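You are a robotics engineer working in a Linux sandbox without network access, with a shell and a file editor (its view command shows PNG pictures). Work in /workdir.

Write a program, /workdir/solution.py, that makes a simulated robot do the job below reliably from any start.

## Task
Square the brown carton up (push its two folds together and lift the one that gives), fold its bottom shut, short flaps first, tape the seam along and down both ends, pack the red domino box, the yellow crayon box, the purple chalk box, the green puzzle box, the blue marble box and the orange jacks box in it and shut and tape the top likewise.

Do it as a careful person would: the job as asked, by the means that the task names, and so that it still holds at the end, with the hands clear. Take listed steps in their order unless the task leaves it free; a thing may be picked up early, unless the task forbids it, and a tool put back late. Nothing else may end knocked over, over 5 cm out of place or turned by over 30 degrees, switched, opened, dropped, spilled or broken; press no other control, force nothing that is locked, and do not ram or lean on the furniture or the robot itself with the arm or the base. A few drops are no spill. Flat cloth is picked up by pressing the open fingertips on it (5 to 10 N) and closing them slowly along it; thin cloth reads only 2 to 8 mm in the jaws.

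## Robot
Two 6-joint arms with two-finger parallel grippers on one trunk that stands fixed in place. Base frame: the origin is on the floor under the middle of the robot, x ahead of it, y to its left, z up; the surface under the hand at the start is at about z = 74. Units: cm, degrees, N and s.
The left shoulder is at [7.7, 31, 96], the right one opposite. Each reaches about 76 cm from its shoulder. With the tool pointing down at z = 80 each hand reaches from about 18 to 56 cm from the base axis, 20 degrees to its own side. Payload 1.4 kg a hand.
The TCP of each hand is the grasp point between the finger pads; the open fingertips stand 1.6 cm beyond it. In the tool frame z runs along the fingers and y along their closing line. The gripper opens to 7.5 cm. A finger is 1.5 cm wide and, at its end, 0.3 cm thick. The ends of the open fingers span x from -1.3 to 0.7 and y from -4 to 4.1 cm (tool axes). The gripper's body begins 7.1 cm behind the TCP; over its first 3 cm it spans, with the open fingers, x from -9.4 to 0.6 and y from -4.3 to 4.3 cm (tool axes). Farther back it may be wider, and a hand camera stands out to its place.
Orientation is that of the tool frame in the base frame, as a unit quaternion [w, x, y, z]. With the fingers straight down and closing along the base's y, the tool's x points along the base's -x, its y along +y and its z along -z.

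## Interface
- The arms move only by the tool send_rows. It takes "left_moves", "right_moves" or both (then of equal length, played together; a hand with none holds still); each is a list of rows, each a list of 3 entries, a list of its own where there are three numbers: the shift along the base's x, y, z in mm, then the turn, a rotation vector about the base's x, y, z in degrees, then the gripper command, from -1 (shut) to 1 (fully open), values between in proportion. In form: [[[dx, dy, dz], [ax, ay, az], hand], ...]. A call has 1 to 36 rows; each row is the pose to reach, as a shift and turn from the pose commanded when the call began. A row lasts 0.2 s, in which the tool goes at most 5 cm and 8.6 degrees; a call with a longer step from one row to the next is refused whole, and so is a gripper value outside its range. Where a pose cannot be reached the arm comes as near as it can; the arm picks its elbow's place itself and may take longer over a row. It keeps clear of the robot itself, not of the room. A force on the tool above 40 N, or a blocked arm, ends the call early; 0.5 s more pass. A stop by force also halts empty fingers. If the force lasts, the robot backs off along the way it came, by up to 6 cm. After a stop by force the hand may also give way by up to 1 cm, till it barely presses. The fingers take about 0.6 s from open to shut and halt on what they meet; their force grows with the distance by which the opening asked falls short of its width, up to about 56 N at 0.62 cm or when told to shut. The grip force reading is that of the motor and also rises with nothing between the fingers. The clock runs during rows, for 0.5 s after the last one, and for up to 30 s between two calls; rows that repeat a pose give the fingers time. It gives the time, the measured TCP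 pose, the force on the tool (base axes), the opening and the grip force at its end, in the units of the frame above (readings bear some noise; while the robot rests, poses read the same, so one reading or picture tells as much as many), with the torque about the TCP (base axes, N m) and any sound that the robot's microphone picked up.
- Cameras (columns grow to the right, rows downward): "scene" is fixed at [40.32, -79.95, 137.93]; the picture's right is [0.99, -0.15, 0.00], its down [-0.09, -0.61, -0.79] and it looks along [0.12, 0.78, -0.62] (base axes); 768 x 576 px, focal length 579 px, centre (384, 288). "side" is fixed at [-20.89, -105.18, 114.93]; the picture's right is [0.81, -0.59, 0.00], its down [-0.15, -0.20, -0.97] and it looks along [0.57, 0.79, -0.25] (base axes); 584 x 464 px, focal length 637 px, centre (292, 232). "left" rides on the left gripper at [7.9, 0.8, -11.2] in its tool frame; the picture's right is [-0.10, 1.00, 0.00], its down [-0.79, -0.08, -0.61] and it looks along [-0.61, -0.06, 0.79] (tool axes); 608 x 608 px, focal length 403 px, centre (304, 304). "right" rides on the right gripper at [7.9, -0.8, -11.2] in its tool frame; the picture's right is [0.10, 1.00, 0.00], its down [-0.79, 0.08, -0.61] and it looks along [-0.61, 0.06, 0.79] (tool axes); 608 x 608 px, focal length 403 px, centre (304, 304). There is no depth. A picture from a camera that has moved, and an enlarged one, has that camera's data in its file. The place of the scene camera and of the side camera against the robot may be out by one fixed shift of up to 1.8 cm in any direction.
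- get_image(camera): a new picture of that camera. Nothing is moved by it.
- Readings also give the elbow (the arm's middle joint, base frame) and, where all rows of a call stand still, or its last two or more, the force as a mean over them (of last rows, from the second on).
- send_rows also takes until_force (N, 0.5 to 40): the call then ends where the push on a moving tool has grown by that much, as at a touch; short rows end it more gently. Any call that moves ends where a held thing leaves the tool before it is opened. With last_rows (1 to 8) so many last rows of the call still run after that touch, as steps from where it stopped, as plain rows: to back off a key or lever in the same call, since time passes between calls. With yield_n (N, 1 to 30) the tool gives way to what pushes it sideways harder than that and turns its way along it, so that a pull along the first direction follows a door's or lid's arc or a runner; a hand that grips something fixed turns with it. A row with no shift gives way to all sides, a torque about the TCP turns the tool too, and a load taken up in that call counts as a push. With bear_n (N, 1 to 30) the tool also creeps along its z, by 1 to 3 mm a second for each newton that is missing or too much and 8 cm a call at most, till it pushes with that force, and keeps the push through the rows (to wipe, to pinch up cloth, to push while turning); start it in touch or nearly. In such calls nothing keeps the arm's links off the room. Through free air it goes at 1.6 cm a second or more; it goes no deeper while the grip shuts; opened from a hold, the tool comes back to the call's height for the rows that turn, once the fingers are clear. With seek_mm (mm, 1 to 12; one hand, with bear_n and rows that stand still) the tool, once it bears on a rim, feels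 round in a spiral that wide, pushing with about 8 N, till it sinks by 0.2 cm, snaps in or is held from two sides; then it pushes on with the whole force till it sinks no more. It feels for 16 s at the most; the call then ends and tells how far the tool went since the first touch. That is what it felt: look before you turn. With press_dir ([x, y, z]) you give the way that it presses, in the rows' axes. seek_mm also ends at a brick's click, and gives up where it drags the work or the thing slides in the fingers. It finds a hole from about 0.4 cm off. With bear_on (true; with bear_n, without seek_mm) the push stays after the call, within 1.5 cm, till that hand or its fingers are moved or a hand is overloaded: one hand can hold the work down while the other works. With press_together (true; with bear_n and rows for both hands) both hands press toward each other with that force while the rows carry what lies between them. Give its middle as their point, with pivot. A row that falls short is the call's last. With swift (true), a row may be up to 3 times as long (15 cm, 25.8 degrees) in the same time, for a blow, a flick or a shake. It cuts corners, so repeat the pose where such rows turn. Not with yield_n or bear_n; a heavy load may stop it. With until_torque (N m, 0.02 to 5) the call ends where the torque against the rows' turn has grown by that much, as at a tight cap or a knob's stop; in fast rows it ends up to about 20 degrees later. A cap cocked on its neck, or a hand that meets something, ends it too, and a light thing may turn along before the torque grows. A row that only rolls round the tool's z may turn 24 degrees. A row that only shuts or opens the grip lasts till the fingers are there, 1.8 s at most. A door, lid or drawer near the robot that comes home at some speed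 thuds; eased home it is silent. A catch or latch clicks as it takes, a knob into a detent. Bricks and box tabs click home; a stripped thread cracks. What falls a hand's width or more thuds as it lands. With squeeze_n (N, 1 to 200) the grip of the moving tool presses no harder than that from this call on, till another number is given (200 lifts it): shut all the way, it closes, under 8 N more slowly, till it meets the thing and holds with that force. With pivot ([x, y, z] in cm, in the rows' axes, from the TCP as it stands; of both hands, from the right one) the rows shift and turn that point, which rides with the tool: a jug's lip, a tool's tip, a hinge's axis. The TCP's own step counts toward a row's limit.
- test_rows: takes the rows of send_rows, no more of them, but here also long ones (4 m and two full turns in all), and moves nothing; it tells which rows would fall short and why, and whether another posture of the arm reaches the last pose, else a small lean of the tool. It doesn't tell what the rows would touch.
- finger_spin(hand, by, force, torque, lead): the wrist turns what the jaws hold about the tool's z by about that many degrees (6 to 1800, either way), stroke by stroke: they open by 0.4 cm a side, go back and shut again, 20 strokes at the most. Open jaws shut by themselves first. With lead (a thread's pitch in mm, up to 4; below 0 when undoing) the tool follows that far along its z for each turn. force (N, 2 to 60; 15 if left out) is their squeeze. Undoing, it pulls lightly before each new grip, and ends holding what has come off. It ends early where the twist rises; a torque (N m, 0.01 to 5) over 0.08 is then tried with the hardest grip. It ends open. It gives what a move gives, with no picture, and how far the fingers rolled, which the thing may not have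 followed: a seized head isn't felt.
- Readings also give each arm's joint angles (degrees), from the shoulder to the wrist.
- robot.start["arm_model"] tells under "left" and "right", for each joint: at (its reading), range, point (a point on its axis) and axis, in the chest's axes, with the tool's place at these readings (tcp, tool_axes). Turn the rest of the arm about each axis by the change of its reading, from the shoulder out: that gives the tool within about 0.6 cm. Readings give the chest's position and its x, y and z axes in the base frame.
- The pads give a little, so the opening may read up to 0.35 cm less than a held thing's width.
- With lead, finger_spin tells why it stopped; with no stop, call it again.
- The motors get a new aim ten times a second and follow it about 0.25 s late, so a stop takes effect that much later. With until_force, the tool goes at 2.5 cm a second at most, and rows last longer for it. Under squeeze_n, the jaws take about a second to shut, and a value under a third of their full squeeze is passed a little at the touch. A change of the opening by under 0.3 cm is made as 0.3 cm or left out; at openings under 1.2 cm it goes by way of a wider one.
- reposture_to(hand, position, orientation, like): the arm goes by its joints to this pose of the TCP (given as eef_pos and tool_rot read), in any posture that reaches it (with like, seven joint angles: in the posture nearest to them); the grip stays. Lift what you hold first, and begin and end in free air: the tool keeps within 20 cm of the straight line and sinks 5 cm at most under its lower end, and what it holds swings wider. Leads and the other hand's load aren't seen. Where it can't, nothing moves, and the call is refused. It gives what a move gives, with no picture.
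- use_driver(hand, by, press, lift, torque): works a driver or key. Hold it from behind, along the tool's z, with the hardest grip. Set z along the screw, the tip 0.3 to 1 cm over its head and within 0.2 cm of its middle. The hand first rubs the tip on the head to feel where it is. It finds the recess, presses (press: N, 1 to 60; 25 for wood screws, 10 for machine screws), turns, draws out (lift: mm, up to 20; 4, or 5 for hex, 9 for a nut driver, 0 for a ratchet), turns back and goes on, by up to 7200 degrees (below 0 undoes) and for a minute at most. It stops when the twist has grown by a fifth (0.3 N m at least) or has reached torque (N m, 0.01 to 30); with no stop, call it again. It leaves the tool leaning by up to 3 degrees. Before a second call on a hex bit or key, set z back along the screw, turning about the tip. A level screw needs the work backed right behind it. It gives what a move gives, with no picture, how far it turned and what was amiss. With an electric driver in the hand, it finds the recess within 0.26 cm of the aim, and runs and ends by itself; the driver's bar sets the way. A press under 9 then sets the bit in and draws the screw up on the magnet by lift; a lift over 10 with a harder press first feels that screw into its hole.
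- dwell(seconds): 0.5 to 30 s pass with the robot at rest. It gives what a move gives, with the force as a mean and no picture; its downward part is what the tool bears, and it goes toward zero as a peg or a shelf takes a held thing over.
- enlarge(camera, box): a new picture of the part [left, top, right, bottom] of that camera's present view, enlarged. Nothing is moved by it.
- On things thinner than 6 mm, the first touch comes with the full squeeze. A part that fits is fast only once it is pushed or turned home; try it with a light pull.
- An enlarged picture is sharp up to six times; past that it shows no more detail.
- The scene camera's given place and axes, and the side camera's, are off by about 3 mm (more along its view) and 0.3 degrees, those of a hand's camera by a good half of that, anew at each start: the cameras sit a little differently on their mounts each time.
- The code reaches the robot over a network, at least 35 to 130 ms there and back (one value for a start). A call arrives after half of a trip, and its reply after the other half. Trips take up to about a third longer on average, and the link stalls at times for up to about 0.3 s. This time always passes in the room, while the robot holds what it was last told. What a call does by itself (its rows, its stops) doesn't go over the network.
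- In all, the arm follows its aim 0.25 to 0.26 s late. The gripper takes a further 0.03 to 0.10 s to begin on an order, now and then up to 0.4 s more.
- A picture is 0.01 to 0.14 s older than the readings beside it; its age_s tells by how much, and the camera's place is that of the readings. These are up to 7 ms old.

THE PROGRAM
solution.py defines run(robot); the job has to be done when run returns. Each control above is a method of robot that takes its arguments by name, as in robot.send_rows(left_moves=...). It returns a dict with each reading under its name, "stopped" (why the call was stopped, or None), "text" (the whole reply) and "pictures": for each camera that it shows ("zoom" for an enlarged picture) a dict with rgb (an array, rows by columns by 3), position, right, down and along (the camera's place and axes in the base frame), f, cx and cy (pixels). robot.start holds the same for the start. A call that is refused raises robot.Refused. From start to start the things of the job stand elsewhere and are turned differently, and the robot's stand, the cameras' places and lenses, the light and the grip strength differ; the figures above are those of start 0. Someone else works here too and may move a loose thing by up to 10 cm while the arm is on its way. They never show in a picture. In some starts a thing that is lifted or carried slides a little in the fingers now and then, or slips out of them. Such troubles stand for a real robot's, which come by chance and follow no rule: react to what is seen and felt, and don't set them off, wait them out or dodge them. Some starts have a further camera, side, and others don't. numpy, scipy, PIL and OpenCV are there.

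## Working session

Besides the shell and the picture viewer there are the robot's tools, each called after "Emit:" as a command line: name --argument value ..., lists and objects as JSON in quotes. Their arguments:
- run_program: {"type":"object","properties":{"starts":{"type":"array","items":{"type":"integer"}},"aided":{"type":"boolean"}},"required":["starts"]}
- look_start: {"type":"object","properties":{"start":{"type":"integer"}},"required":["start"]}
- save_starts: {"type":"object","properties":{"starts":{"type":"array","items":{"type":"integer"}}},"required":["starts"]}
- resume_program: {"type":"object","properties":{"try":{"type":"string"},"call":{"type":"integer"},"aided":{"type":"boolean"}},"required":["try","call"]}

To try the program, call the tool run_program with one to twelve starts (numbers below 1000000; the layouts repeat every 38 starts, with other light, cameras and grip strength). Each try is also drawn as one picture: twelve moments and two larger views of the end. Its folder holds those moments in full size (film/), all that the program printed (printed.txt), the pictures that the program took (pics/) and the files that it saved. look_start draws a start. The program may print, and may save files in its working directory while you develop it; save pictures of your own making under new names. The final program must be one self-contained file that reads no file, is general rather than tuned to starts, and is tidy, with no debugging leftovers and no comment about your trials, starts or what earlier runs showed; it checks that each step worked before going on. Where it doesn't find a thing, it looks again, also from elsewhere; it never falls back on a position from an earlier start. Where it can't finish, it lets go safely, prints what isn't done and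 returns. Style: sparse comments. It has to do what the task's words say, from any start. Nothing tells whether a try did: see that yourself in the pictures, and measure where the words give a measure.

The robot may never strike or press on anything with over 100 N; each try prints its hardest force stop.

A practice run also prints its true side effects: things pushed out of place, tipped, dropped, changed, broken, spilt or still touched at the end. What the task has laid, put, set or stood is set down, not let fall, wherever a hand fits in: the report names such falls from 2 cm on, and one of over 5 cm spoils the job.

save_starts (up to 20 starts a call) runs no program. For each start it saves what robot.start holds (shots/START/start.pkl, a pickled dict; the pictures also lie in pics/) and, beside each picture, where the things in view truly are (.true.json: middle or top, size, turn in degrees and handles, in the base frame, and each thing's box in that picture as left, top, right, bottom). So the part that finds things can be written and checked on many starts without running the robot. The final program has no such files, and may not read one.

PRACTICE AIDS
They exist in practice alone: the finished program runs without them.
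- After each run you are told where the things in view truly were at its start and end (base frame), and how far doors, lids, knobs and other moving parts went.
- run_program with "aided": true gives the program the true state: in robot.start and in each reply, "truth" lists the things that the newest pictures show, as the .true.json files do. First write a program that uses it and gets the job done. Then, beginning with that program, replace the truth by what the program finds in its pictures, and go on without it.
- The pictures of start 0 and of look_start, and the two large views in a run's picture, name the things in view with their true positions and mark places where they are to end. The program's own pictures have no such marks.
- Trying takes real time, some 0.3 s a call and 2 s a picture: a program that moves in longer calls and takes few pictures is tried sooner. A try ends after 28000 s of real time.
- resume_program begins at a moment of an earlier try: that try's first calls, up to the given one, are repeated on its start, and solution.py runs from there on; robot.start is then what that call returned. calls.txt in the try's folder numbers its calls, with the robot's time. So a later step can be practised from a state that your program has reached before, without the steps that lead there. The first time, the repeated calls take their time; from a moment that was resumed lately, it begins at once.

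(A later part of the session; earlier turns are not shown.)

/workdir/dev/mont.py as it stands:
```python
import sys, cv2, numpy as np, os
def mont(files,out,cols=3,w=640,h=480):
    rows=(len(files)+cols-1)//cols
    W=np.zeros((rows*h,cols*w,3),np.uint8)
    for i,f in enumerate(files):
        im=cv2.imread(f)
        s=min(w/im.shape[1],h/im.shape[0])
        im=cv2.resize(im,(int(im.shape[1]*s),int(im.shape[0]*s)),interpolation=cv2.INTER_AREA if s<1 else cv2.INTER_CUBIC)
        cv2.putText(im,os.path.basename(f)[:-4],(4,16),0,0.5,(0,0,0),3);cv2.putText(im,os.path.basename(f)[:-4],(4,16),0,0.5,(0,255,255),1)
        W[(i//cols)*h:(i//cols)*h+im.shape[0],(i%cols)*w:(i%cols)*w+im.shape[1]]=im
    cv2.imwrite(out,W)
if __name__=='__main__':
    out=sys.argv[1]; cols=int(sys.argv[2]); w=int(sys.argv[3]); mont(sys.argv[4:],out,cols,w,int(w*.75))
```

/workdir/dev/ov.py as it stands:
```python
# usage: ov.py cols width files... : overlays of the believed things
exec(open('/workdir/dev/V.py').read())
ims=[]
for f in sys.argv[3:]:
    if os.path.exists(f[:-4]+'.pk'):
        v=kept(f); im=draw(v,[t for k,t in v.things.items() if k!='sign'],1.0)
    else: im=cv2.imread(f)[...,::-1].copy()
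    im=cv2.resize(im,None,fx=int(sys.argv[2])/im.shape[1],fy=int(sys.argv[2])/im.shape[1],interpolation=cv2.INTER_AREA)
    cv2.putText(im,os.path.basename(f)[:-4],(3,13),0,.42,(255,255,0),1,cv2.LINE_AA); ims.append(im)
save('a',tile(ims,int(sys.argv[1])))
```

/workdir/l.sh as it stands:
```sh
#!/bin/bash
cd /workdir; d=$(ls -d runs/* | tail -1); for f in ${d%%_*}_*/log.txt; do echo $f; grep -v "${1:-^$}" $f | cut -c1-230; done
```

```bash
cd /workdir && ./l.sh | cut -c1-200 | head -90
```

```text
runs/094_start1/log.txt
  see slide:1576>clamp:1554 (43.0,-13.0,-90)->(43.8,-13.2,-91) r90 w90 n354 sh0.81 sc0.46 v1 | [36.4, -12.8, 78.7] yaw 89.0 tilt 90 wall 87.4 fbf=90 lbf=90
  see fold_and_tape:2238>fold_short_flaps:2071 (43.8,-13.2,-91)->(43.8,-13.4,-92) r90 w90 n139 sh0.83 sc0.51 v1 | [36.4, -12.8, 78.7] yaw 89.0 tilt 90 wall 87.4 lbf=90 ltf=64 rbf=90 rtf=65
  see fold_and_tape:2239>fold_far_flap:2160 (43.8,-13.4,-92)->(41.5,-13.6,-99) r90 w90 n315 sh0.62 sc0.39 v2 | [34.0, -12.4, 78.7] yaw 82.0 tilt 90 wall 87.4 bbf=90 btf=90 fbf=90 lbf=90 ltf=90 rtf=90
  TRUE fold_near_flap2176 [34.0, -12.4, 78.7] yaw 82.0 tilt 90 wall 87.4 bbf=90 btf=90 fbf=90 lbf=90 ltf=90 rtf=90
       l [32.7 -9.3 89. ] e[-0.  -0.1 -0.1] w3.6
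  TRUE fold_near_flap2180 [34.0, -12.4, 78.7] yaw 82.0 tilt 90 wall 87.4 bbf=90 btf=90 fbf=90 lbf=90 ltf=90 rtf=90
       l [34.4 -9.6 89.3] e[ 0.2 -0.2  0.2] w3.6
  TRUE fold_near_flap2180 [34.0, -12.4, 78.7] yaw 82.0 tilt 90 wall 87.4 bbf=90 btf=90 fbf=90 ftf=9 lbf=90 ltf=90 rtf=90
       l [35.3 -9.7 89.2] e[ 0.  -0.1  0.1] w3.63
  TRUE fold_near_flap2180 [34.0, -12.4, 78.7] yaw 82.0 tilt 90 wall 87.4 bbf=90 btf=90 fbf=90 ftf=8 lbf=90 ltf=90 rtf=90
       l [35.2 -9.7 89.2] e[ 0.9 -0.2  0.3] w3.6
  TRUE fold_near_flap2180 [34.0, -12.4, 78.7] yaw 82.0 tilt 90 wall 87.4 bbf=90 btf=90 fbf=90 ftf=10 lbf=90 ltf=90 rtf=90
       l [35.3 -9.8 88.9] e[ 1.2 -0.4  0.4] w3.6
  TRUE fold_near_flap2180 [34.0, -12.4, 78.7] yaw 82.0 tilt 90 wall 87.4 bbf=90 btf=90 fbf=90 ftf=9 lbf=90 ltf=90 rtf=90
       l [35.1 -9.8 87.6] e[ 0.4 -0.3 -0. ] w3.63
  TRUE fold_near_flap2180 [34.0, -12.4, 78.7] yaw 82.0 tilt 90 wall 87.4 bbf=90 btf=90 fbf=90 ftf=5 lbf=90 ltf=90 rtf=90
       l [34.5 -9.4 85.2] e[-0.8  0.2 -1.3] w3.63
  TRUE fold_near_flap2180 [34.0, -12.4, 78.7] yaw 82.0 tilt 90 wall 87.4 bbf=90 btf=90 fbf=90 ftf=7 lbf=90 ltf=90 rtf=90
       l [34.5 -9.1 84.3] e[-1.6  0.6 -0.9] w3.6
  TRUE fold_near_flap2180 [34.0, -12.4, 78.7] yaw 82.0 tilt 90 wall 87.4 bbf=90 btf=90 fbf=90 ftf=10 ltf=90 rtf=90
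       l [34.5 -9.2 84.1] e[-2.1  0.6  0.5] w3.6
  TRUE fold_near_flap2185 [34.0, -12.4, 78.7] yaw 82.0 tilt 90 wall 87.4 btf=53 fbf=90 ftf=11 ltf=88 rbf=90 rtf=89
       r [ 45.4 -17.3  87.8] e[ 0.1  0.6 -0.7] w0.0
  see fold_and_tape:2240>fold_near_flap:2187 (41.5,-13.6,-99)->(41.5,-13.1,-98) r90 w90 n401 sh0.53 sc0.51 v2 | [34.0, -12.4, 78.7] yaw 82.0 tilt 90 wall 87.4 bbf=90 btf=53 fbf=90 ftf=11 ltf=88 rbf=90
  held [-0.2 -0.   0.1  0.3 -0.7 -0.2] mid [ 37.9 -39.5  91.5] tilt 90 ([37.9, -38.8, 91.0], 90)
  !! FAIL tape_half:2211>strip:1774 the roller is not on the carton
  see persist:2353>recover:2345 (41.5,-13.1,-98)->(43.5,-13.6,-88) r90 w90 n809 sh0.62 sc0.31 v3 | [36.0, -13.9, 78.7] yaw 92.0 tilt 90 wall 87.5 btf=42 fbf=90 lbf=90 ltf=84 rbf=90 rtf=88
  held [-0.4  0.   0.1  0.5 -0.4 -0.5] mid [ 44.4 -40.   90.8] tilt 89 ([44.4, -39.4, 90.3], 89)
  !! FAIL tape_half:2211>strip:1774 the roller is not on the carton
  see persist:2353>recover:2345 (43.5,-13.6,-88)->(46.4,-13.0,-81) r90 w90 n854 sh0.58 sc0.29 v3 | [39.0, -14.2, 78.7] yaw 99.0 tilt 90 wall 87.5 btf=37 fbf=90 lbf=90 ltf=82 rbf=90 rtf=88
  see slide:1576>clamp:1554 (43.0,-13.0,-90)->(43.1,-13.0,-87) r90 w90 n809 sh0.57 sc0.32 v3 | [35.7, -13.4, 78.7] yaw 93.0 tilt 90 wall 87.5 bbf=90 btf=39 ltf=83 rbf=90 rtf=88
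  see fold_and_tape:2239>fold_far_flap:2160 (43.1,-13.0,-87)->(40.2,-9.6,-91) r90 w90 n278 sh0.60 sc0.25 v2 | [32.7, -9.6, 78.7] yaw 90.0 tilt 90 wall 87.5 bbf=90 btf=46 fbf=90 lbf=90 ltf=84 rtf=89
  TRUE fold_near_flap2176 [32.7, -9.6, 78.7] yaw 90.0 tilt 90 wall 87.5 bbf=90 btf=46 fbf=90 lbf=90 ltf=84 rtf=89
       l [30.8 -6.4 89.1] e[-0.1  0.1 -0. ] w3.63
  TRUE fold_near_flap2180 [32.7, -9.6, 78.7] yaw 90.0 tilt 90 wall 87.5 bbf=90 btf=46 fbf=90 lbf=90 ltf=84 rtf=89
       l [32.5 -6.1 88.7] e[ 0.2  0.4 -0.4] w3.66
  TRUE fold_near_flap2180 [32.7, -9.6, 78.7] yaw 90.0 tilt 90 wall 87.5 bbf=90 btf=46 ftf=3 lbf=90 ltf=84 rtf=89
       l [32.9 -6.  88.7] e[-0.3  0.5 -0.4] w3.66
  !! STOP fold_and_tape:2240>fold_near_flap:2180 stopped in row 3 (right hand): the arm was blocked; the commanded pose is now the measured one
  !! FAIL fold_and_tape:2240>fold_near_flap:2180 stopped in row 3 (right hand): the arm was blocked; the commanded pose is now the measured one
  see persist:2353>recover:2345 (40.2,-9.6,-91)->(40.1,-9.7,-90) r90 w90 n769 sh0.61 sc0.42 v3 | [32.7, -9.6, 78.7] yaw 89.0 tilt 90 wall 87.6 btf=46 fbf=90 lbf=90 ltf=84 rbf=90 rtf=88
  see slide:1576>clamp:1554 (43.0,-13.0,-90)->(42.5,-13.1,-95) r90 w90 n773 sh0.57 sc0.40 v3 | [35.1, -12.3, 78.7] yaw 85.0 tilt 90 wall 87.6 btf=46 fbf=90 lbf=90 ltf=84 rbf=90 rtf=88
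  held [-0.1 -0.   0.2  1.  -0.9 -1.5] mid [ 40.3 -39.6  91.8] tilt 90 ([40.4, -39.0, 91.2], 90)
  held [ 0.   0.1  0.   0.3  0.2 -0.7] mid [ 40.  -42.1 102.2] tilt 90 ([40.1, -41.3, 101.7], 90)
  see fold_and_tape:2241>tape_half:2217 (42.5,-13.1,-95)->(42.6,-12.5,-95) r90 w90 n245 sh0.70 sc0.55 v2 | [35.1, -12.3, 78.7] yaw 85.0 tilt 90 wall 87.7 bbf=90 btf=90 fbf=90 ltf=90 rbf=90 rtf=90
  tape [0.8 0.8] rips 2 True
  held [-0.4 -0.   0.2  1.5 -1.  -1.2] mid [ 40.3 -38.9  91.6] tilt 90 ([40.4, -38.4, 91.0], 90)
  held [ 0.   0.1  0.   0.2  0.1 -0.9] mid [ 39.6 -41.3 101.7] tilt 89 ([39.7, -40.5, 101.2], 89)
  see fold_and_tape:2241>tape_half:2217 (42.6,-12.5,-95)->(42.7,-12.5,-95) r90 w90 n259 sh0.70 sc0.51 v2 | [35.1, -12.3, 78.7] yaw 85.0 tilt 90 wall 87.7 bbf=90 btf=90 fbf=90 ltf=90 rbf=90 rtf=90
  tape [0.8 0.8] rips 2 True
  !! FAIL take:1257>plan:1700 the tape gun has moved
  see persist:2353>recover:2345 (42.7,-12.5,-95)->(42.5,-13.2,-95) r90 w90 n815 sh0.55 sc0.42 v3 | [35.1, -12.3, 78.7] yaw 85.0 tilt 90 wall 87.7 btf=53 fbf=90 ltf=86 rbf=90 rtf=89
  !! FAIL fold_and_tape:2239>fold_far_flap:2159 the far flap is not down
ABORT Failure('the far flap is not down') [('main', 2581), ('go_on', 2566), ('persist', 2354), ('fold_and_tape', 2239), ('fold_far_flap', 2159), ('expect', 38)]
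  TRUE abort [29.3, -3.0, 78.7] yaw 56.0 tilt 90 wall 87.7 bbf=90 btf=37 fbf=90 lbf=90 ltf=83 rtf=88
```

```bash
cd /workdir && ls runs/094_start1/*snap* | head -14 && python3 dev/mont.py pics/a.png 4 400 $(ls runs/094_start1/*snap.png | head -12) && grep -n "fold_near_flap\|fold_far_flap" runs/094_start1/trace.txt | head -50 | cut -c1-210
```

```text
runs/094_start1/s173_fold_near_flap2176_snap.png
runs/094_start1/s174_fold_near_flap2180_snap.png
runs/094_start1/s175_fold_near_flap2180_snap.png
runs/094_start1/s176_fold_near_flap2180_snap.png
runs/094_start1/s177_fold_near_flap2180_snap.png
runs/094_start1/s178_fold_near_flap2180_snap.png
runs/094_start1/s179_fold_near_flap2180_snap.png
runs/094_start1/s180_fold_near_flap2180_snap.png
runs/094_start1/s181_fold_near_flap2180_snap.png
runs/094_start1/s182_fold_near_flap2185_snap.png
runs/094_start1/s210_fold_near_flap2176_snap.png
runs/094_start1/s211_fold_near_flap2180_snap.png
runs/094_start1/s212_fold_near_flap2180_snap.png
runs/094_start1/s248_abort_snap.png
34:1073 fold_far_flap:2122>jaws:828 l [43.8 -4.5 91. ] e[-0.1  0.5 -0.6] r1 w5.97 r [ 43.6 -21.2  91.4] e[-0.1  0.2 -0.3] r0 w5.97
35:1074 fold_and_tape:2239>fold_far_flap:2123 l [51.4 -7.9 93.8] e[ 0.4 -0.1  0.5] r1 w5.97 r [ 50.5 -19.4  93.1] e[-0.1  0.1 -0.3] r0 w5.97
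36:1075 fold_far_flap:2124>settle:802 l [51.  -7.6 93.2] e[-0.   0.2 -0.2] r1 w5.97 r [ 50.6 -19.6  93.2] e[ 0.  -0.2 -0.1] r0 w5.97
37:1077 fold_far_flap:2124>settle:802 l [51.1 -7.9 93.7] e[0.1 0.  0.4] r0 w5.97 r [ 50.6 -19.4  93.3] e[ 0.   0.  -0.1] r0 w5.97
38:1078 fold_far_flap:2124>settle:802 l [50.4 -7.6 91.8] e[-0.6  0.3 -1.5] r2 w5.97
39:1079 fold_and_tape:2239>fold_far_flap:2125 l [50.4 -7.6 86.5] e[-0.9  0.3 -1.6] r3 w5.97 r [ 50.7 -19.5  88.5] e[-0.  -0.   0.4] r1 w5.97
40:1080 fold_and_tape:2239>fold_far_flap:2128 l [50.6 -7.7 83.8] e[-0.8  0.2 -0. ] r2 w5.97 p[-0. -0. -2.] r [ 50.5 -19.4  84.1] e[-0.4  0.   0.3] r1 w5.97 p[-0. -0. -2.]
41:1081 fold_and_tape:2239>fold_far_flap:2128 l [50.9 -7.7 83.8] e[-0.5  0.2  0.1] r1 w5.08 p[-0. -0. -1.] r [ 50.4 -19.4  83.8] e[-0.5  0.1 -0. ] r1 w5.05 p[-0. -0. -2.]
42:1082 fold_and_tape:2239>fold_far_flap:2128 l [51.1 -7.8 84. ] e[-0.2  0.1  0.2] r1 w3.63 p[-0. -0. -2.] r [ 50.6 -19.4  83.8] e[-0.3  0.1 -0. ] r0 w3.63 p[-0. -0. -2.]
43:1083 fold_and_tape:2239>fold_far_flap:2128 l [51.4 -7.8 84.1] e[-0.   0.   0.3] r1 w1.62 p[-0. -0. -2.] r [ 50.9 -19.4  83.9] e[0.  0.1 0.1] r1 w1.65 p[-0. -0. -2.]
44:1084 fold_far_flap:2130>jaws:828 l [51.3 -7.9 84.1] e[-0.1  0.   0.3] r1 w0.3 p[-0. -0. -2.] r [ 51.3 -19.4  84. ] e[0.4 0.1 0.2] r2 w0.3 p[-0. -0. -2.]
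45:1085 fold_and_tape:2239>fold_far_flap:2133 l [50.9 -8.2 84.3] e[-0.3 -0.3  0.5] r1 w0.33 p[-0. -0. -3.] r [ 50.9 -19.5  84.1] e[ 0.1 -0.1  0.4] r1 w0.33 p[-0. -0. -3.]
46:1086 fold_and_tape:2239>fold_far_flap:2133 l [50.3 -8.1 85. ] e[-0.9 -0.2  1.3] r3 w0.46 p[-0. -0. -4.] r [ 50.4 -19.6  84.9] e[-0.3 -0.1  1.2] r2 w0.66 p[-0. -0. -3.]
47:1087 fold_and_tape:2239>fold_far_flap:2133 l [50.5 -8.1 83.5] e[-0.6 -0.2 -0. ] r2 w0.3 p[-0. -0. -7.] r [ 50.4 -19.7  83.6] e[-0.2 -0.3  0. ] r1 w0.3 p[-0. -0. -6.]
48:1088 fold_and_tape:2239>fold_far_flap:2135 l [51.  -8.1 84.1] e[-0.  -0.2  0.5] r1 w2.01 r [ 50.5 -19.7  83.6] e[-0.1 -0.3  0. ] r1 w0.3 p[-0. -0. -5.]
49:1089 fold_and_tape:2239>fold_far_flap:2136 l [47.1 -5.5 86.1] e[-0.2 -0.2 -0.6] r1 w2.05 r [ 50.4 -19.7  83.6] e[-0.2 -0.2  0. ] r1 w0.3 p[-0. -0. -5.]
50:1090 fold_far_flap:2142>settle:802 l [47.  -5.3 86. ] e[-0.3  0.  -0.7] r1 w2.05 r [ 50.4 -19.7  83.6] e[-0.2 -0.2  0. ] r1 w0.3 p[-0. -0. -5.]
51:1091 fold_far_flap:2143>jaws:828 l [47.4 -5.3 86.7] e[ 0.1  0.1 -0. ] r0 w0.3 r [ 50.4 -19.6  83.6] e[-0.2 -0.2  0. ] r0 w0.3 p[-0. -0. -5.]
52:1092 fold_and_tape:2239>fold_far_flap:2145 l [47.3 -5.3 86.5] e[-0.1  0.1 -0.2] r0 w0.3 p[-0. -0. -6.] r [ 50.5 -19.6  83.9] e[-0.1 -0.1  0.3] r1 w0.3
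53:1093 fold_far_flap:2147>jaws:828 l [47.3 -5.3 86.4] e[-0.1  0.1 -0.2] r1 w0.3 p[-0. -0. -6.] r [ 51.  -19.7  84.6] e[ 0.4 -0.2  1. ] r2 w1.98
54:1094 fold_and_tape:2239>fold_far_flap:2148 l [45.9 -5.8 86.5] e[-1.4 -0.5 -0.2] r4 w0.3 p[-0. -0. -6.] r [ 43.3 -24.3  88.6] e[-0.4  0.2 -0.5] r1 w2.01
55:1095 fold_and_tape:2239>fold_far_flap:2149 l [44.9 -5.9 84.3] e[-1.5 -0.6 -0.4] r4 w0.3 p[-0. -0. -7.]
56:1096 fold_far_flap:2150>jaws:828 l [44.8 -5.8 84.3] e[-1.5 -0.6 -0.5] r4 w0.3 p[-0. -0. -7.] r [ 42.7 -24.5  87.9] e[-1.   0.  -1.1] r2 w0.0
57:1097 fold_and_tape:2239>fold_far_flap:2151 l [44.8 -5.8 84.2] e[-1.5 -0.5 -0.5] r4 w0.3 p[-0. -0. -7.] r [ 47.2 -15.2  89. ] e[ 0.1 -0.2  0.4] r1 w0.0
58:1098 fold_far_flap:2152>settle:802 l [44.8 -5.8 84.2] e[-1.5 -0.5 -0.5] r4 w0.3 p[-0. -0. -7.] r [ 47.2 -15.   88.8] e[0.1 0.1 0.1] r0 w0.0
59:1099 fold_and_tape:2239>fold_far_flap:2153 l [44.8 -5.8 84.2] e[-1.5 -0.5 -0.5] r4 w0.3 p[-0. -0. -7.] r [ 46.1 -14.9  85. ] e[ 0.1  0.1 -0.1] r0 w0.0
60:1100 fold_and_tape:2239>fold_far_flap:2154 l [45.  -5.8 84.5] e[-1.4 -0.5 -0.2] r3 w0.3 r [ 46.1 -15.   84.3] e[ 0.1 -0.  -0.8] r1 w0.0 p[ -1.   0. -13.]
61:1101 fold_and_tape:2239>fold_far_flap:2155 l [45.6 -5.5 85.1] e[-0.7 -0.2 -0.7] r2 w3.0 r [ 46.  -15.   84.1] e[-0.1 -0.  -1. ] r1 w0.0 p[ -1.   0. -13.]
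62:1102 fold_and_tape:2239>fold_far_flap:2156 l [44.9 -0.3 85.2] e[-0.3  0.2 -1. ] r1 w3.0 r [ 45.8 -14.9  83.8] e[-0.3  0.  -1.3] r1 w0.0 p[ -1.   0. -13.]
63:1103 fold_and_tape:2239>fold_far_flap:2157 r [ 45.6 -15.   83.3] e[-0.1 -0.  -0.2] r1 w0.0 p[ -0.  -0. -17.]
64:1104 fold_and_tape:2239>fold_far_flap:2158 l [45.2 -0.3 94.7] e[0.1 0.1 0.6] r1 w3.0 r [ 45.7 -15.   83.3] e[-0.1  0.  -0.2] r1 w0.0 p[ -0.  -0. -17.]
65:1108 fold_near_flap:2173>jaws:828 l [45.3 -0.3 94.7] e[0.1 0.1 0.6] r1 w3.6 r [ 45.7 -15.   83.3] e[-0.1  0.  -0.3] r1 w0.0 p[ -0.  -0. -17.]
66:1109 fold_near_flap:2174>travel:883 l [32.4 -8.9 93.9] e[-0.3  0.3 -0.2] r0 w3.6 r [ 45.7 -15.   83.3] e[-0.1  0.  -0.2] r1 w0.0 p[ -0.  -0. -17.]
67:1111 fold_near_flap:2175>settle:802 l [32.8 -9.4 94.2] e[ 0.1 -0.2  0.1] r0 w3.6 r [ 46.  -14.7  83.4] e[ 0.3  0.3 -0.1] r1 w0.0 p[ -0.  -0. -17.]
68:1112 fold_near_flap:2175>settle:802 l [32.5 -9.1 93.6] e[-0.2  0.1 -0.5] r1 w3.6 r [ 46.  -14.7  83.4] e[ 0.3  0.3 -0.1] r1 w0.0 p[ -0.  -0. -17.]
69:1113 fold_near_flap:2175>settle:802 l [32.9 -9.6 94.5] e[ 0.2 -0.4  0.3] r1 w3.6 r [ 46.  -14.7  83.4] e[ 0.3  0.3 -0.1] r1 w0.0 p[ -0.  -0. -17.]
70:1114 fold_and_tape:2240>fold_near_flap:2176 l [32.7 -9.3 89. ] e[-0.  -0.1 -0.1] r0 w3.6 r [ 46.  -14.7  83.4] e[ 0.3  0.3 -0.1] r1 w0.0 p[ -0.  -0. -17.]
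71:1118 fold_and_tape:2240>fold_near_flap:2180 l [34.4 -9.6 89.3] e[ 0.2 -0.2  0.2] r0 w3.6 p[ 1. -0.  0.] r [ 45.8 -14.6  83.2] e[ 0.   0.4 -0.3] r1 w0.0 p[ -1.   0. -19.]
72:1121 fold_and_tape:2240>fold_near_flap:2180 l [35.3 -9.7 89.2] e[ 0.  -0.1  0.1] r0 w3.63 p[ 3. -0. -1.] r [ 43.9 -14.   83.2] e[-1.9  1.  -0.3] r5 w0.0 p[ -3.   0. -19.]
73:1124 fold_and_tape:2240>fold_near_flap:2180 l [35.2 -9.7 89.2] e[ 0.9 -0.2  0.3] r2 w3.6 p[ 4. -1. -2.] r [ 42.5 -13.6  83.3] e[-3.2  1.4 -0.3] r9 w0.0 p[ -4.   1. -19.]
74:1127 fold_and_tape:2240>fold_near_flap:2180 l [35.3 -9.8 88.9] e[ 1.2 -0.4  0.4] r2 w3.6 p[ 5. -1. -3.] r [ 42.  -13.5  83.3] e[-3.8  1.4 -0.2] r10 w0.0 p[ -5.   1. -19.]
75:1130 fold_and_tape:2240>fold_near_flap:2180 l [35.1 -9.8 87.6] e[ 0.4 -0.3 -0. ] r1 w3.63 p[ 5. -1. -5.] r [ 41.7 -13.5  83.3] e[-4.   1.5 -0.2] r11 w0.0 p[ -5.   1. -19.]
76:1133 fold_and_tape:2240>fold_near_flap:2180 l [34.5 -9.4 85.2] e[-0.8  0.2 -1.3] r2 w3.63 p[ 4. -1. -6.] r [ 41.8 -13.4  83.4] e[-3.9  1.5 -0.1] r11 w0.0 p[ -4.   1. -19.]
77:1136 fold_and_tape:2240>fold_near_flap:2180 l [34.5 -9.1 84.3] e[-1.6  0.6 -0.9] r4 w3.6 p[ 2. -0. -8.] r [ 42.  -13.5  83.4] e[-3.7  1.4 -0.1] r10 w0.0 p[ -2.   0. -19.]
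78:1139 fold_and_tape:2240>fold_near_flap:2180 l [34.5 -9.2 84.1] e[-2.1  0.6  0.5] r5 w3.6 p[  0.  -0. -10.] r [ 43.5 -13.4  83.4] e[-2.2  1.6 -0.1] r7 w0.0 p[ -0.   0. -19.]
79:1142 fold_and_tape:2240>fold_near_flap:2184 l [36.1 -9.8 84.1] e[-2.2  0.7  0.2] r5 w3.6 p[ -0.  -0. -24.] r [ 45.1 -13.5  83.8] e[-0.6  1.5  0.3] r4 w0.0 p[-0. -0. -3.]
80:1144 fold_and_tape:2240>fold_near_flap:2185 l [36.1 -9.8 84.1] e[-2.2  0.7  0.2] r6 w3.6 p[ -0.  -0. -24.] r [ 45.4 -17.3  87.8] e[ 0.1  0.6 -0.7] r1 w0.0
190:1293 fold_far_flap:2138>jaws:828 l [41.9  2.9 98.3] e[ 0.7 -0.2  0.3] r1 w3.5
193:1301 fold_far_flap:2140>settle:802 l [44.9  1.3 88.3] e[-0.2  0.2 -0.4] r0 w3.5
194:1302 fold_far_flap:2140>settle:802 l [45.2  1.1 88.7] e[ 0.1  0.  -0. ] r0 w3.5
```

View /workdir/pics/a.png

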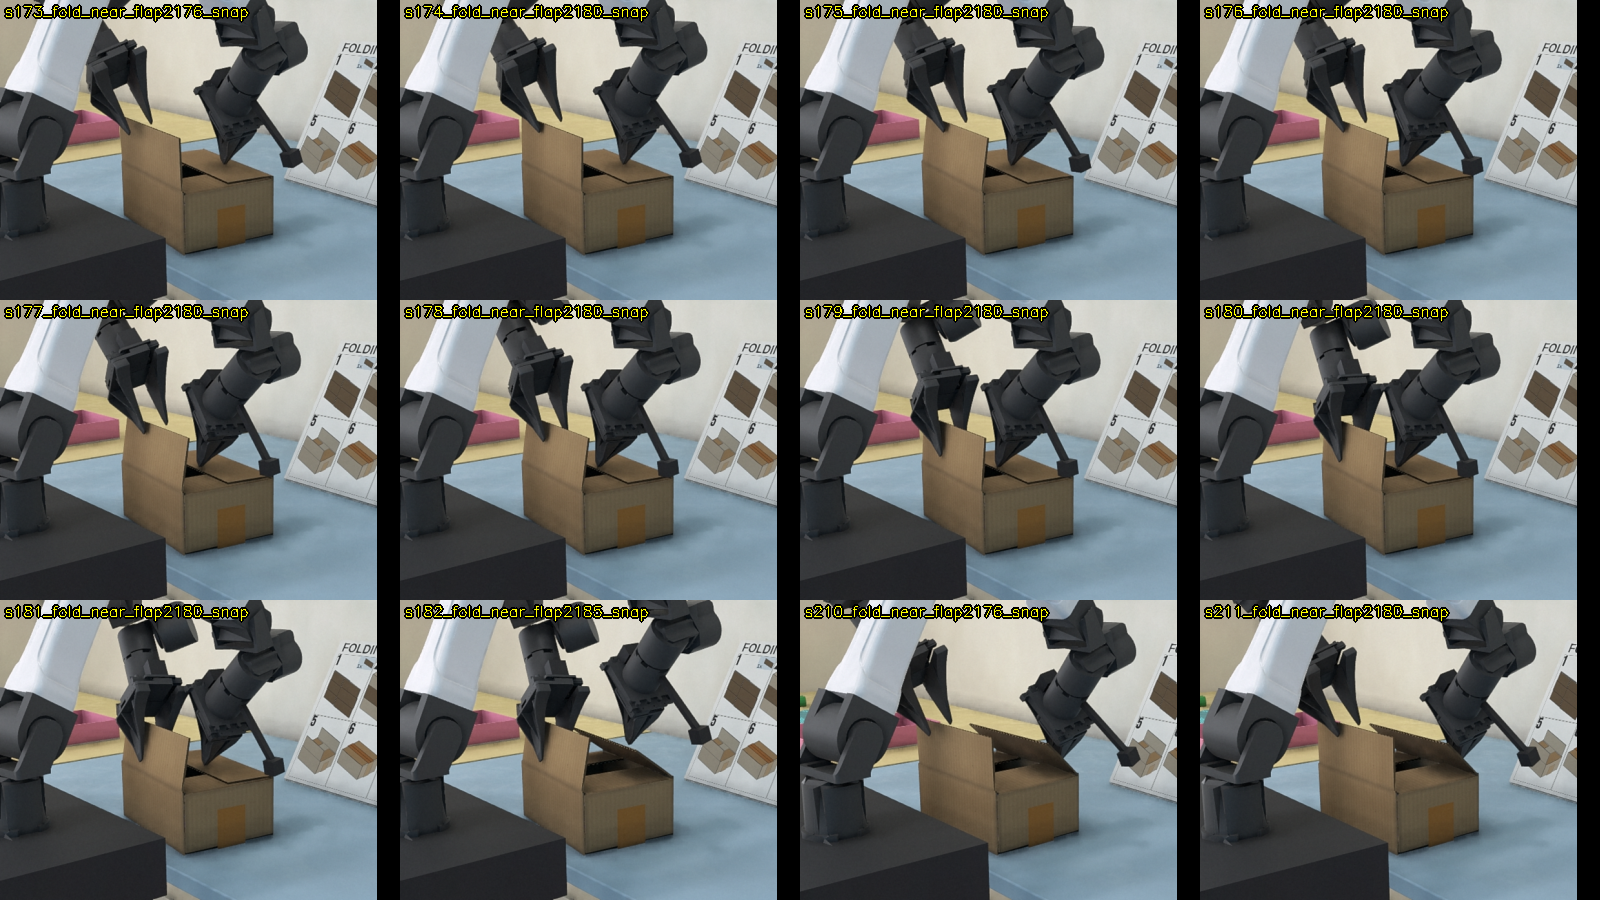

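```bash
cd /workdir && sed -n '/^class Shape/,/^def spots/p' src2/b_see.py | head -190; ls dev; cat o.sh
```

```text
class Shape:
    """A thing made of prisms, with points strewn along its edges."""

    def __init__(self, parts, spacing):
        self.parts, rows, colours = parts, [], []
        for part in parts:
            for i, j, f, g in part.edges:
                a, b = part.corners[i], part.corners[j]
                n = int(np.linalg.norm(b - a) / spacing + 0.5)
                rows += [(a + (b - a) * (k + 0.5) / n, unit(b - a), part.normals[f], part.normals[g])
                         for k in range(n)]
                colours += [part.colour] * n
        rows = np.array(rows)
        p, n1, n2 = rows[:, 0], rows[:, 2], rows[:, 3]
        buried = [np.min([part.outside(p + 0.07 * d) for part in parts], 0) < 0 for d in (n1 - n2, n2 - n1)]
        keep = ~(buried[0] | buried[1])
        self.rows, self.colours = rows[keep], np.array(colours)[keep]
        self.corners = np.vstack([part.corners for part in parts])

    def hides(self, pts, eye):
        return np.any([part.hides(pts, eye) for part in self.parts], 0)

    def seen_from(self, eye):
        """The edge points in sight, the way across each edge, whether it is on the outline, and its colour."""
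        p, along, n1, n2 = self.rows.transpose(1, 0, 2)
        a, b = ((eye - p) * n1).sum(1) > 0, ((eye - p) * n2).sum(1) > 0
        across = np.cross(along, eye - p)
        across /= np.linalg.norm(across, axis=1, keepdims=True) + 1e-9
        across *= np.sign((across * (n1 + n2)).sum(1))[:, None]
        keep = np.where((n1 * n2).sum(1) > 0.9, a ^ b, a | b)
        keep[keep] = ~self.hides(p[keep], eye)
        p, along, across = p[keep], along[keep], across[keep]
        return p, along, across, ~self.hides(p + 0.12 * across, eye), self.colours[keep]

    def clearance(self, pts):
        return np.min([part.outside(pts) for part in self.parts], 0)


class View:
    """A picture, the pose of its camera, and which of its pixels show nothing of the robot."""

    def __init__(self, picture, T):
        self.T, self.f, self.centre = T, picture["f"], vec(picture["cx"], picture["cy"])
        self.rgb = cv2.GaussianBlur(np.asarray(picture["rgb"], np.float32) / 255, (0, 0), 0.7)
        self.free = np.ones(self.rgb.shape[:2], np.float32)

    def cast(self):
        """The gains that give the table its own colour."""
        pixels = self.project(CELLS[30:120:3, 70:250:3])
        rgb = self.sample(self.rgb, pixels)[self.sample(self.free, pixels) > 0.99] + 0.01
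        tint = np.log(rgb / rgb[:, 1:2])[(rgb[:, 2] > rgb[:, 0]) & (rgb[:, 1] > np.maximum(rgb[:, 0], 0.25))]
        if len(tint) < 100:
            return None
        middle = np.median(tint, 0)
        for radius in (0.15, 0.08, 0.05):
            off = np.linalg.norm(tint - middle, axis=1)
            middle = tint[off <= max(radius, np.percentile(off, 20))].mean(0)
        return np.exp(vec(-0.2, 0, 0.08) - middle)

    def develop(self, gains):
        self.rgb = np.clip(self.rgb * np.asarray(gains, np.float32), 0, 1)
        self.lab, self.hsv = (cv2.cvtColor(self.rgb, code) for code in (cv2.COLOR_RGB2Lab, cv2.COLOR_RGB2HSV))
        self.maps = {}

    def project(self, pts, T=None):
        d = apply(inv(self.T if T is None else T), pts)
        return self.centre + self.f * d[..., :2] / np.maximum(d[..., 2:], 0.5)

    def on_level(self, pixels, z):
        d = (np.asarray(pixels, float) - self.centre) / self.f
        d = np.concatenate([d, np.ones(d.shape[:-1] + (1,))], -1) @ self.T[:3, :3].T
        return self.T[:3, 3] + d * (z - self.T[2, 3]) / np.minimum(d[..., 2:], -1e-3)

    def cover(self, pts, radius):
        """Marks what a convex body hides: the hull of balls about these points."""
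        pts = pts[apply(inv(self.T), pts)[:, 2] > 1.0]
        if len(pts):
            ring = radius * np.array([(cosd(a), sind(a), 0) for a in range(0, 360, 45)]) @ self.T[:3, :3].T
            pixels = self.project(pts[:, None] + ring).reshape(-1, 2)
            cv2.fillConvexPoly(self.free, cv2.convexHull(np.clip(pixels, -2e4, 2e4).astype(np.int32)), 0)

    def likeness(self, colour):
        if colour not in self.maps:
            h, s, v = cv2.split(self.hsv)

            def within(hue, spread, low, high, brightest=2.0):
                return np.minimum.reduce([(spread - np.abs(wrap(h - hue))) / 5, (s - low) / 0.08, (high - s) / 0.08,
                                          (v - 0.08) / 0.06, (brightest - v) / 0.08])

            like = (0.22 - v) / 0.08 if colour == "black" else within(*COLOURS[colour])
            if colour == "card":
                like = np.maximum(like, within(*SHADED_CARD))
            self.maps[colour] = np.clip(like + 0.5, 0, 1).astype(np.float32)
        return self.maps[colour]

    def sample(self, image, pixels):
        uv = np.clip(pixels - 0.5, -9, 9999).astype(np.float32).reshape(-1, pixels.shape[-2], 2)
        out = np.concatenate([cv2.remap(image, part, None, cv2.INTER_LINEAR)
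                              for part in np.array_split(uv, len(uv) // 30000 + 1)])
        return out.reshape(pixels.shape[:-1] + image.shape[2:])

    def agreement(self, shape, T, shifts, blur):
        """For each shift of the shape: how well its edges, taken that coarsely, match, and what share shows."""
        p, _, across, outline, colours = shape.seen_from(apply(inv(T), self.T[:3, 3]))
        inner, outer = (self.project(apply(T, p + s * blur * across) + shifts[:, None]) for s in (-1, 1))
        free = self.sample(self.free, inner) * self.sample(self.free, outer)
        step = ((self.sample(self.lab, inner) - self.sample(self.lab, outer)) ** 2).sum(-1)
        score = 0.6 * (step / (step + 50) - 0.5)
        for colour in set(colours[outline]):
            k, like = outline & (colours == colour), self.likeness(colour)
            within = self.sample(like, inner[:, k])
            score[:, k] += within * (1 - self.sample(like, outer[:, k])) + 0.5 * within - 0.6
        return (score * free).sum(1) / len(p), free.mean(1)

    def edges(self, shape, T, reach):
        """Pairs the shape's edge points with the picture's edges, up to reach (cm) away from them."""
        p, along, across, outline, colours = shape.seen_from(apply(inv(T), self.T[:3, 3]))
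        at = self.project(apply(T, p))
        way = self.project(apply(T, p + 0.1 * along)) - at
        way /= np.linalg.norm(way, axis=1, keepdims=True) + 1e-9
        normal = way[:, ::-1] * (1, -1)
        normal *= np.sign(((self.project(apply(T, p + 0.1 * across)) - at) * normal).sum(1))[:, None]
        span = np.maximum(2.0, reach * self.f / np.linalg.norm(apply(T, p) - self.T[:3, 3], axis=1))[:, None]
        half = int(min(span.max(), 40)) + 2
        t = np.arange(-half, half + 1.0)
        line = at[:, None] + t[:, None] * normal[:, None]
        profile = sum(self.sample(self.lab, line + k * way[:, None]) for k in (-2, 0, 2)) / 3
        slope = np.linalg.norm(np.gradient(profile, axis=1), axis=2)
        peak = (slope > np.roll(slope, 1, 1)) & (slope >= np.roll(slope, -1, 1)) & (np.abs(t) <= span)
        merit = np.where(peak, slope / (slope + 3) * np.exp(-1.5 * (t / span) ** 2), 0)
        for colour in set(colours[outline]):
            k = outline & (colours == colour)
            own = self.sample(self.likeness(colour), line[k]) * profile[k, :, 0]
            merit[k] *= np.where(np.roll(own, 2, 1) > np.roll(own, -2, 1) + 1, 1, 0.25)
        i, k = np.arange(len(p)), np.clip(merit.argmax(1), 1, 2 * half - 1)
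        a, b, c = slope[i, k - 1], slope[i, k], slope[i, k + 1]
        found = at + (t[k] + np.clip((a - c) / (2 * (a - 2 * b + c) - 1e-9), -0.5, 0.5))[:, None] * normal
        clear = (self.sample(self.free, at) > 0.99) & (self.sample(self.free, found) > 0.99)
        good = clear & (merit[i, k] > 0) & (b > 1.0)
        return p[good], found[good], normal[good], int(clear.sum())


def robust_fit(residuals, x, scale, prior=None):
    """Gauss-Newton steps that give little heed to far outliers."""
    for _ in range(4):
        r = residuals(x)
        J = np.column_stack([(residuals(x + d) - r) / 1e-3 for d in 1e-3 * np.eye(len(x))])
        w = 1 / (1 + (r / scale) ** 2) ** 2
        H, g = J.T @ (J * w[:, None]) + 1e-3 * np.eye(len(x)), J.T @ (w * r)
        if prior is not None:
            H, g = H + np.diag(prior ** -2.0), g + x * prior ** -2.0
        x = x - np.linalg.solve(H, g)
    return x, H


def slid(T, x):
    """The pose after a slide over the table: along x, along y, and a turn about its own origin."""
    return pose(T[:3, 3] + (x[0], x[1], 0), rot(Z, x[2]) @ T[:3, :3])


class Sighting:
    """A pose of a shape, with the number of its edge points in sight, the share that fits and its doubt in cm."""

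    def __init__(self, views, shape, T, reaches=(0.8, 0.5, 0.3, 0.2), move=slid, doubt=(3.0, 3.0, 30.0)):
        x = np.zeros(len(doubt))
        for reach in reaches:
            pairs = [(v, *v.edges(shape, move(T, x), reach)) for v in views]
            scales = [np.linalg.norm(v.T[:3, 3] - T[:3, 3]) / v.f for v in views]

            def misses(x):
                U = move(T, x)
                return np.concatenate([((v.project(apply(U, p)) - at) * n).sum(1) * scale
                                       for (v, p, at, n, _), scale in zip(pairs, scales)])

            x, H = robust_fit(misses, x, reach / 2, np.array(doubt) * 8)
        self.shape, self.T, self.count = shape, move(T, x), sum(pair[4] for pair in pairs)
        self.share = (np.abs(misses(x)) < 0.2).sum() / max(self.count, 1)
        self.doubt = 0.4 * np.sqrt(np.diag(np.linalg.inv(H))[:2].sum())
        scores = np.array([v.agreement(shape, self.T, np.zeros((1, 3)), 0.35) for v in views])[..., 0]
        self.score = scores[:, 0].sum() / max(scores[:, 1].sum(), 0.3)
        self.merit = self.score + self.share
        found = sum(len(v.edges(shape, self.T, 0.35)[0]) for v in views) / max(self.count, 1)
        self.fair = self.count >= 40 and self.doubt < 0.3 and found + self.score > 0.5
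        self.sure = self.fair and self.share > 0.55 and self.score > 0.25


def locate(views, shape, guess, reach, turn):
    """Looks for the shape on the table, up to reach (cm) and turn (degrees) from the guess."""
    radius = np.linalg.norm(shape.corners[:, :2], axis=1).max()
    step, poses = float(np.clip(reach / 3, 0.5, min(2.0, radius / 4))), [guess]
L.py
V.py
clear.py
dry.py
ed.py
gunfind.py
gunplan.py
jn.py
kin0.py
layouts.py
mont.py
old_bot.py
ov.py
over.py
rows.py
scenefits.pkl
slots.py
topview.py
worlds.pkl
#!/bin/bash
# usage: o.sh cols width n1 n2 ... (picture numbers of the last run; RUN=dir to choose)
cd /workdir; d=${RUN:-$(ls -d runs/* | tail -1)}; c=$1; w=$2; shift 2; fs=""; for n in "$@"; do fs="$fs $(ls $d/s$(printf %03d $n)_*.png)"; done; python3 dev/ov.py $c $w $fs
```

```bash
cd /workdir && cat dev/V.py dev/L.py dev/ov.py | head -60; sed -n '/^def locate/,/^def spots/p' src2/b_see.py | head -30; ls runs/094_start1/ | grep -v pk | tr '\n' ' ' | cut -c1-2500
```

```text
import glob, pickle, json, os, sys, time
for _f in sorted(glob.glob('/workdir/src2/*.py')): exec(open(_f).read())
np.set_printoptions(precision=2, suppress=True, linewidth=200)
def save(name,im): cv2.imwrite('/workdir/pics/'+name+'.png',np.ascontiguousarray(im[...,::-1]))
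def truths(s):
    T={}
    for f in glob.glob(f'/workdir/shots/{s}/pics/*.true.json'):
        d=json.load(open(f)); d=d if isinstance(d,list) else d.get('things',d)
        for t in d: T.setdefault(t['name'],t)
    return T
def flat_true(T):
    ref={'left wall':(-3.5,0),'back wall':(15,0),'right wall':(18.5,0),'front bottom flap':(0,-8.4),'front top flap':(0,8.4),'back bottom flap':(15,-8.4),'back top flap':(15,8.4),'left bottom flap':(-3.5,-8),'left top flap':(-3.5,8),'right bottom flap':(18.5,-8),'right top flap':(18.5,8)}
    A=np.array([v for k,v in ref.items() if 'brown carton '+k in T]); B=np.array([T['brown carton '+k]['centre'][:2] for k in ref if 'brown carton '+k in T])
    a,b=A-A.mean(0),B-B.mean(0); yaw=atand((a[:,0]*b[:,1]-a[:,1]*b[:,0]).sum(),(a*b).sum()); R=rot(Z,yaw)
    return pose((*(B.mean(0)-R[:2,:2]@A.mean(0)),74),R)@pose((7.5,0,0))
class Fake:
    def __init__(self,start): self.start=start
def startbot(s): return Bot(Fake(pickle.load(open(f'/workdir/shots/{s}/start.pkl','rb'))))
def load(f):
    d=pickle.load(open(f[:-4]+'.pkl','rb')); p=d['pic']; p['rgb']=cv2.imread(f)[...,::-1].copy(); d['T']={t['name']:t for t in d.get('truth') or []}
    return p,d
def loadview(b,f):
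    p,d=load(f); b.last=d['last']; v=b.view(f[:-4].split('_')[-1],picture=p); v.truth=d['T']; return v
def draw(v,items,k=1.0,mask=True,crop=None):
    im=cv2.resize((v.rgb*255*(.55+.45*v.free[...,None] if mask else 1)).astype('u1'),None,fx=k,fy=k,interpolation=cv2.INTER_CUBIC); allp=[]
    for sh,T in items:
        p,al,ac,out,_=sh.seen_from(apply(inv(T),v.T[:3,3])); allp.append(v.project(apply(T,p))*k)
        for a,b,o in zip(v.project(apply(T,p-.15*al))*k-.5,v.project(apply(T,p+.15*al))*k-.5,out):
            if np.abs(a).max()<5000 and np.abs(b).max()<5000: cv2.line(im,tuple((a*8).round().astype(int).tolist()),tuple((b*8).round().astype(int).tolist()),(255,0,255) if o else (0,255,0),1,cv2.LINE_AA,3)
    if crop:
        P=np.vstack(allp); lo=np.maximum(P.min(0)-crop,0).astype(int); hi=np.maximum((P.max(0)+crop).astype(int),lo+5); im=im[lo[1]:hi[1],lo[0]:hi[0]]
    return im
def tile(ims,cols,w=None):
    if w: ims=[cv2.resize(i,None,fx=w/max(i.shape[:2]),fy=w/max(i.shape[:2]),interpolation=cv2.INTER_AREA) for i in ims if i.size]
    H=max(i.shape[0] for i in ims); W=max(i.shape[1] for i in ims); ims=[np.pad(i,((0,H-i.shape[0]),(0,W-i.shape[1]),(0,0))) for i in ims]; ims+=[ims[0]*0]*(-len(ims)%cols)
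    return np.vstack([np.hstack(ims[i:i+cols]) for i in range(0,len(ims),cols)])
def calibrated(s):
    b=startbot(s); a,b.scene_error,b.G=pickle.load(open(f'/tmp/cal{s}.pkl','rb'))
    for h in a: b.arm[h].offset,b.arm[h].shift,b.arm[h].mount=a[h]
    return b
def jsonview(b,f,h,w=7.5):
    p=json.load(open(f[:-4]+'.json')); p['rgb']=cv2.imread(f)[...,::-1].copy()
    if h in HANDS:
        st=b.robot.start; b.last=st; M=inv(b.reported(h))@camera_pose(st['pictures'][h]); T=camera_pose(p)@inv(M); x,y,z,ww=Rotation.from_matrix(T[:3,:3]).as_quat()
        b.last={**st,h+'_eef_pos':T[:3,3],h+'_tool_rot':[ww,x,y,z],h+'_gripper_width':w}
    return b.view(h,picture=p)
def fitted(s):
    b=startbot(s); v=b.view('scene',picture=b.last['pictures']['scene']); v.T=pickle.load(open('/tmp/scenefits.pkl','rb'))[s]; return b,v
class _U(pickle.Unpickler):
    def persistent_load(self, k): return None if k=='robot' else globals().get(k) or globals()['Lookout']
def kept(f):
    d=_U(open(f[:-4]+'.pk','rb')).load(); rgb=cv2.imread(f)[...,::-1].copy(); v=View(dict(rgb=rgb,f=d['f'],cx=d['c'][0],cy=d['c'][1]),d['T'])
    v.free=np.unpackbits(d['free'])[:rgb[...,0].size].reshape(rgb.shape[:2]).astype('f4'); v.develop(np.ones(3) if d['gains'] is None else d['gains']); v.things,v.truth,v.camera=d['things'],d['truth'],d['camera']; return v
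def ck(name): return _U(open('/workdir/runs/'+name+'.ck','rb')).load()[2]
import glob as _g
exec(''.join(open(f).read() for f in sorted(_g.glob('/workdir/src/*.py'))))
np.set_printoptions(precision=2, suppress=True, linewidth=200)
import pickle, json, glob, os, sys
def load(f):
    d=pickle.load(open(f[:-4]+'.pkl','rb')); p=d['pic']; p['rgb']=cv2.imread(f)[...,::-1].copy(); d['T']={t['name']:t for t in d['truth'] or []}
def locate(views, shape, guess, reach, turn):
    """Looks for the shape on the table, up to reach (cm) and turn (degrees) from the guess."""
    radius = np.linalg.norm(shape.corners[:, :2], axis=1).max()
    step, poses = float(np.clip(reach / 3, 0.5, min(2.0, radius / 4))), [guess]
    while True:
        pace = np.degrees(1.3 * step / radius)
        grid = step * np.arange(-int(reach / step + 0.5), int(reach / step + 0.5) + 1)
        shifts = np.array([(x, y, 0) for x in grid for y in grid])
        ranked = []
        for T in poses:
            for yaw in pace * np.arange(-int(turn / pace + 0.5), int(turn / pace + 0.5) + 1):
                U = slid(T, (0, 0, yaw))
                score = sum(v.agreement(shape, U, shifts, 0.8 * step)[0] for v in views)
                ranked.append((score.max(), shifted(U, shifts[score.argmax()])))
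        ranked.sort(key=lambda r: -r[0])
        poses = []
        for score, T in ranked:
            apart = all(gap(T, U)[0] > 1.5 * step or gap(T, U)[1] > 2.5 * pace for U in poses)
            if apart and len(poses) < 3 and score >= ranked[0][0] - 0.3 * abs(ranked[0][0]):
                poses.append(T)
        if step <= 0.7:
            return max((Sighting(views, shape, T) for T in poses), key=lambda s: s.merit)
        step, reach, turn = step / 2, step, pace


def from_above(view, colour, height=0.0):
    """For each cell of a level over the table: whether the view shows it, and how much it is of the colour."""
    pixels = view.project(CELLS + height * Z)
    free = view.sample(view.free, pixels)
    return free, free * view.sample(view.likeness(colour), pixels)
calls.txt film film.png log.txt pics printed.txt s163_approach_scene.png s164_approach_left.png s165_approach_right.png s166_see_carton_scene.png s167_approach_scene.png s168_approach_left.png s169_approach_right.png s170_see_carton_scene.png s171_see_carton_scene.png s172_see_carton_left.png s173_fold_near_flap2176_snap.png s174_fold_near_flap2180_snap.png s175_fold_near_flap2180_snap.png s176_fold_near_flap2180_snap.png s177_fold_near_flap2180_snap.png s178_fold_near_flap2180_snap.png s179_fold_near_flap2180_snap.png s180_fold_near_flap2180_snap.png s181_fold_near_flap2180_snap.png s182_fold_near_flap2185_snap.png s183_see_carton_scene.png s184_see_carton_right.png s185_take_right.png s186_see_gun_held_right.png s187_see_gun_held_scene.png s188_see_carton_scene.png s189_see_carton_left.png s190_see_carton_right.png s191_take_right.png s192_approach_scene.png s193_approach_left.png s194_see_gun_held_right.png s195_see_gun_held_scene.png s196_see_carton_scene.png s197_see_carton_left.png s198_see_carton_right.png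 s199_approach_scene.png s200_approach_left.png s201_approach_right.png s202_see_carton_scene.png s203_see_carton_left.png s204_see_carton_right.png s205_approach_scene.png s206_approach_left.png s207_approach_right.png s208_see_carton_scene.png s209_see_carton_left.png s210_fold_near_flap2176_snap.png s211_fold_near_flap2180_snap.png s212_fold_near_flap2180_snap.png s213_see_carton_scene.png s214_see_carton_left.png s215_see_carton_right.png s216_approach_scene.png s217_approach_left.png s218_approach_right.png s219_see_carton_scene.png s220_see_carton_left.png s221_see_carton_right.png s222_take_right.png s223_approach_scene.png s224_approach_left.png s225_see_gun_held_right.png s226_see_gun_held_scene.png s227_see_gun_held_right.png s228_see_gun_held_scene.png s229_see_gun_right.png s230_tape_half_right.png s231_see_carton_scene.png s232_take_right.png s233_see_gun_held_right.png s234_see_gun_held_scene.png s235_see_gun_held_right.png s236_see_gun_held_scene.png s237_see_gun_right.png s238_tape_half_right.png s239_see_carton_scene.png s240_see_carton_scene.png s241_see_carton_left.png s242_see_carton_right.png s243_take_right.png s244_see_gun_right.png s245_approach_scene.png s246_approach_left.png s247_approach_right.png s248_abort_snap.png solution.py trace.txt 
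```

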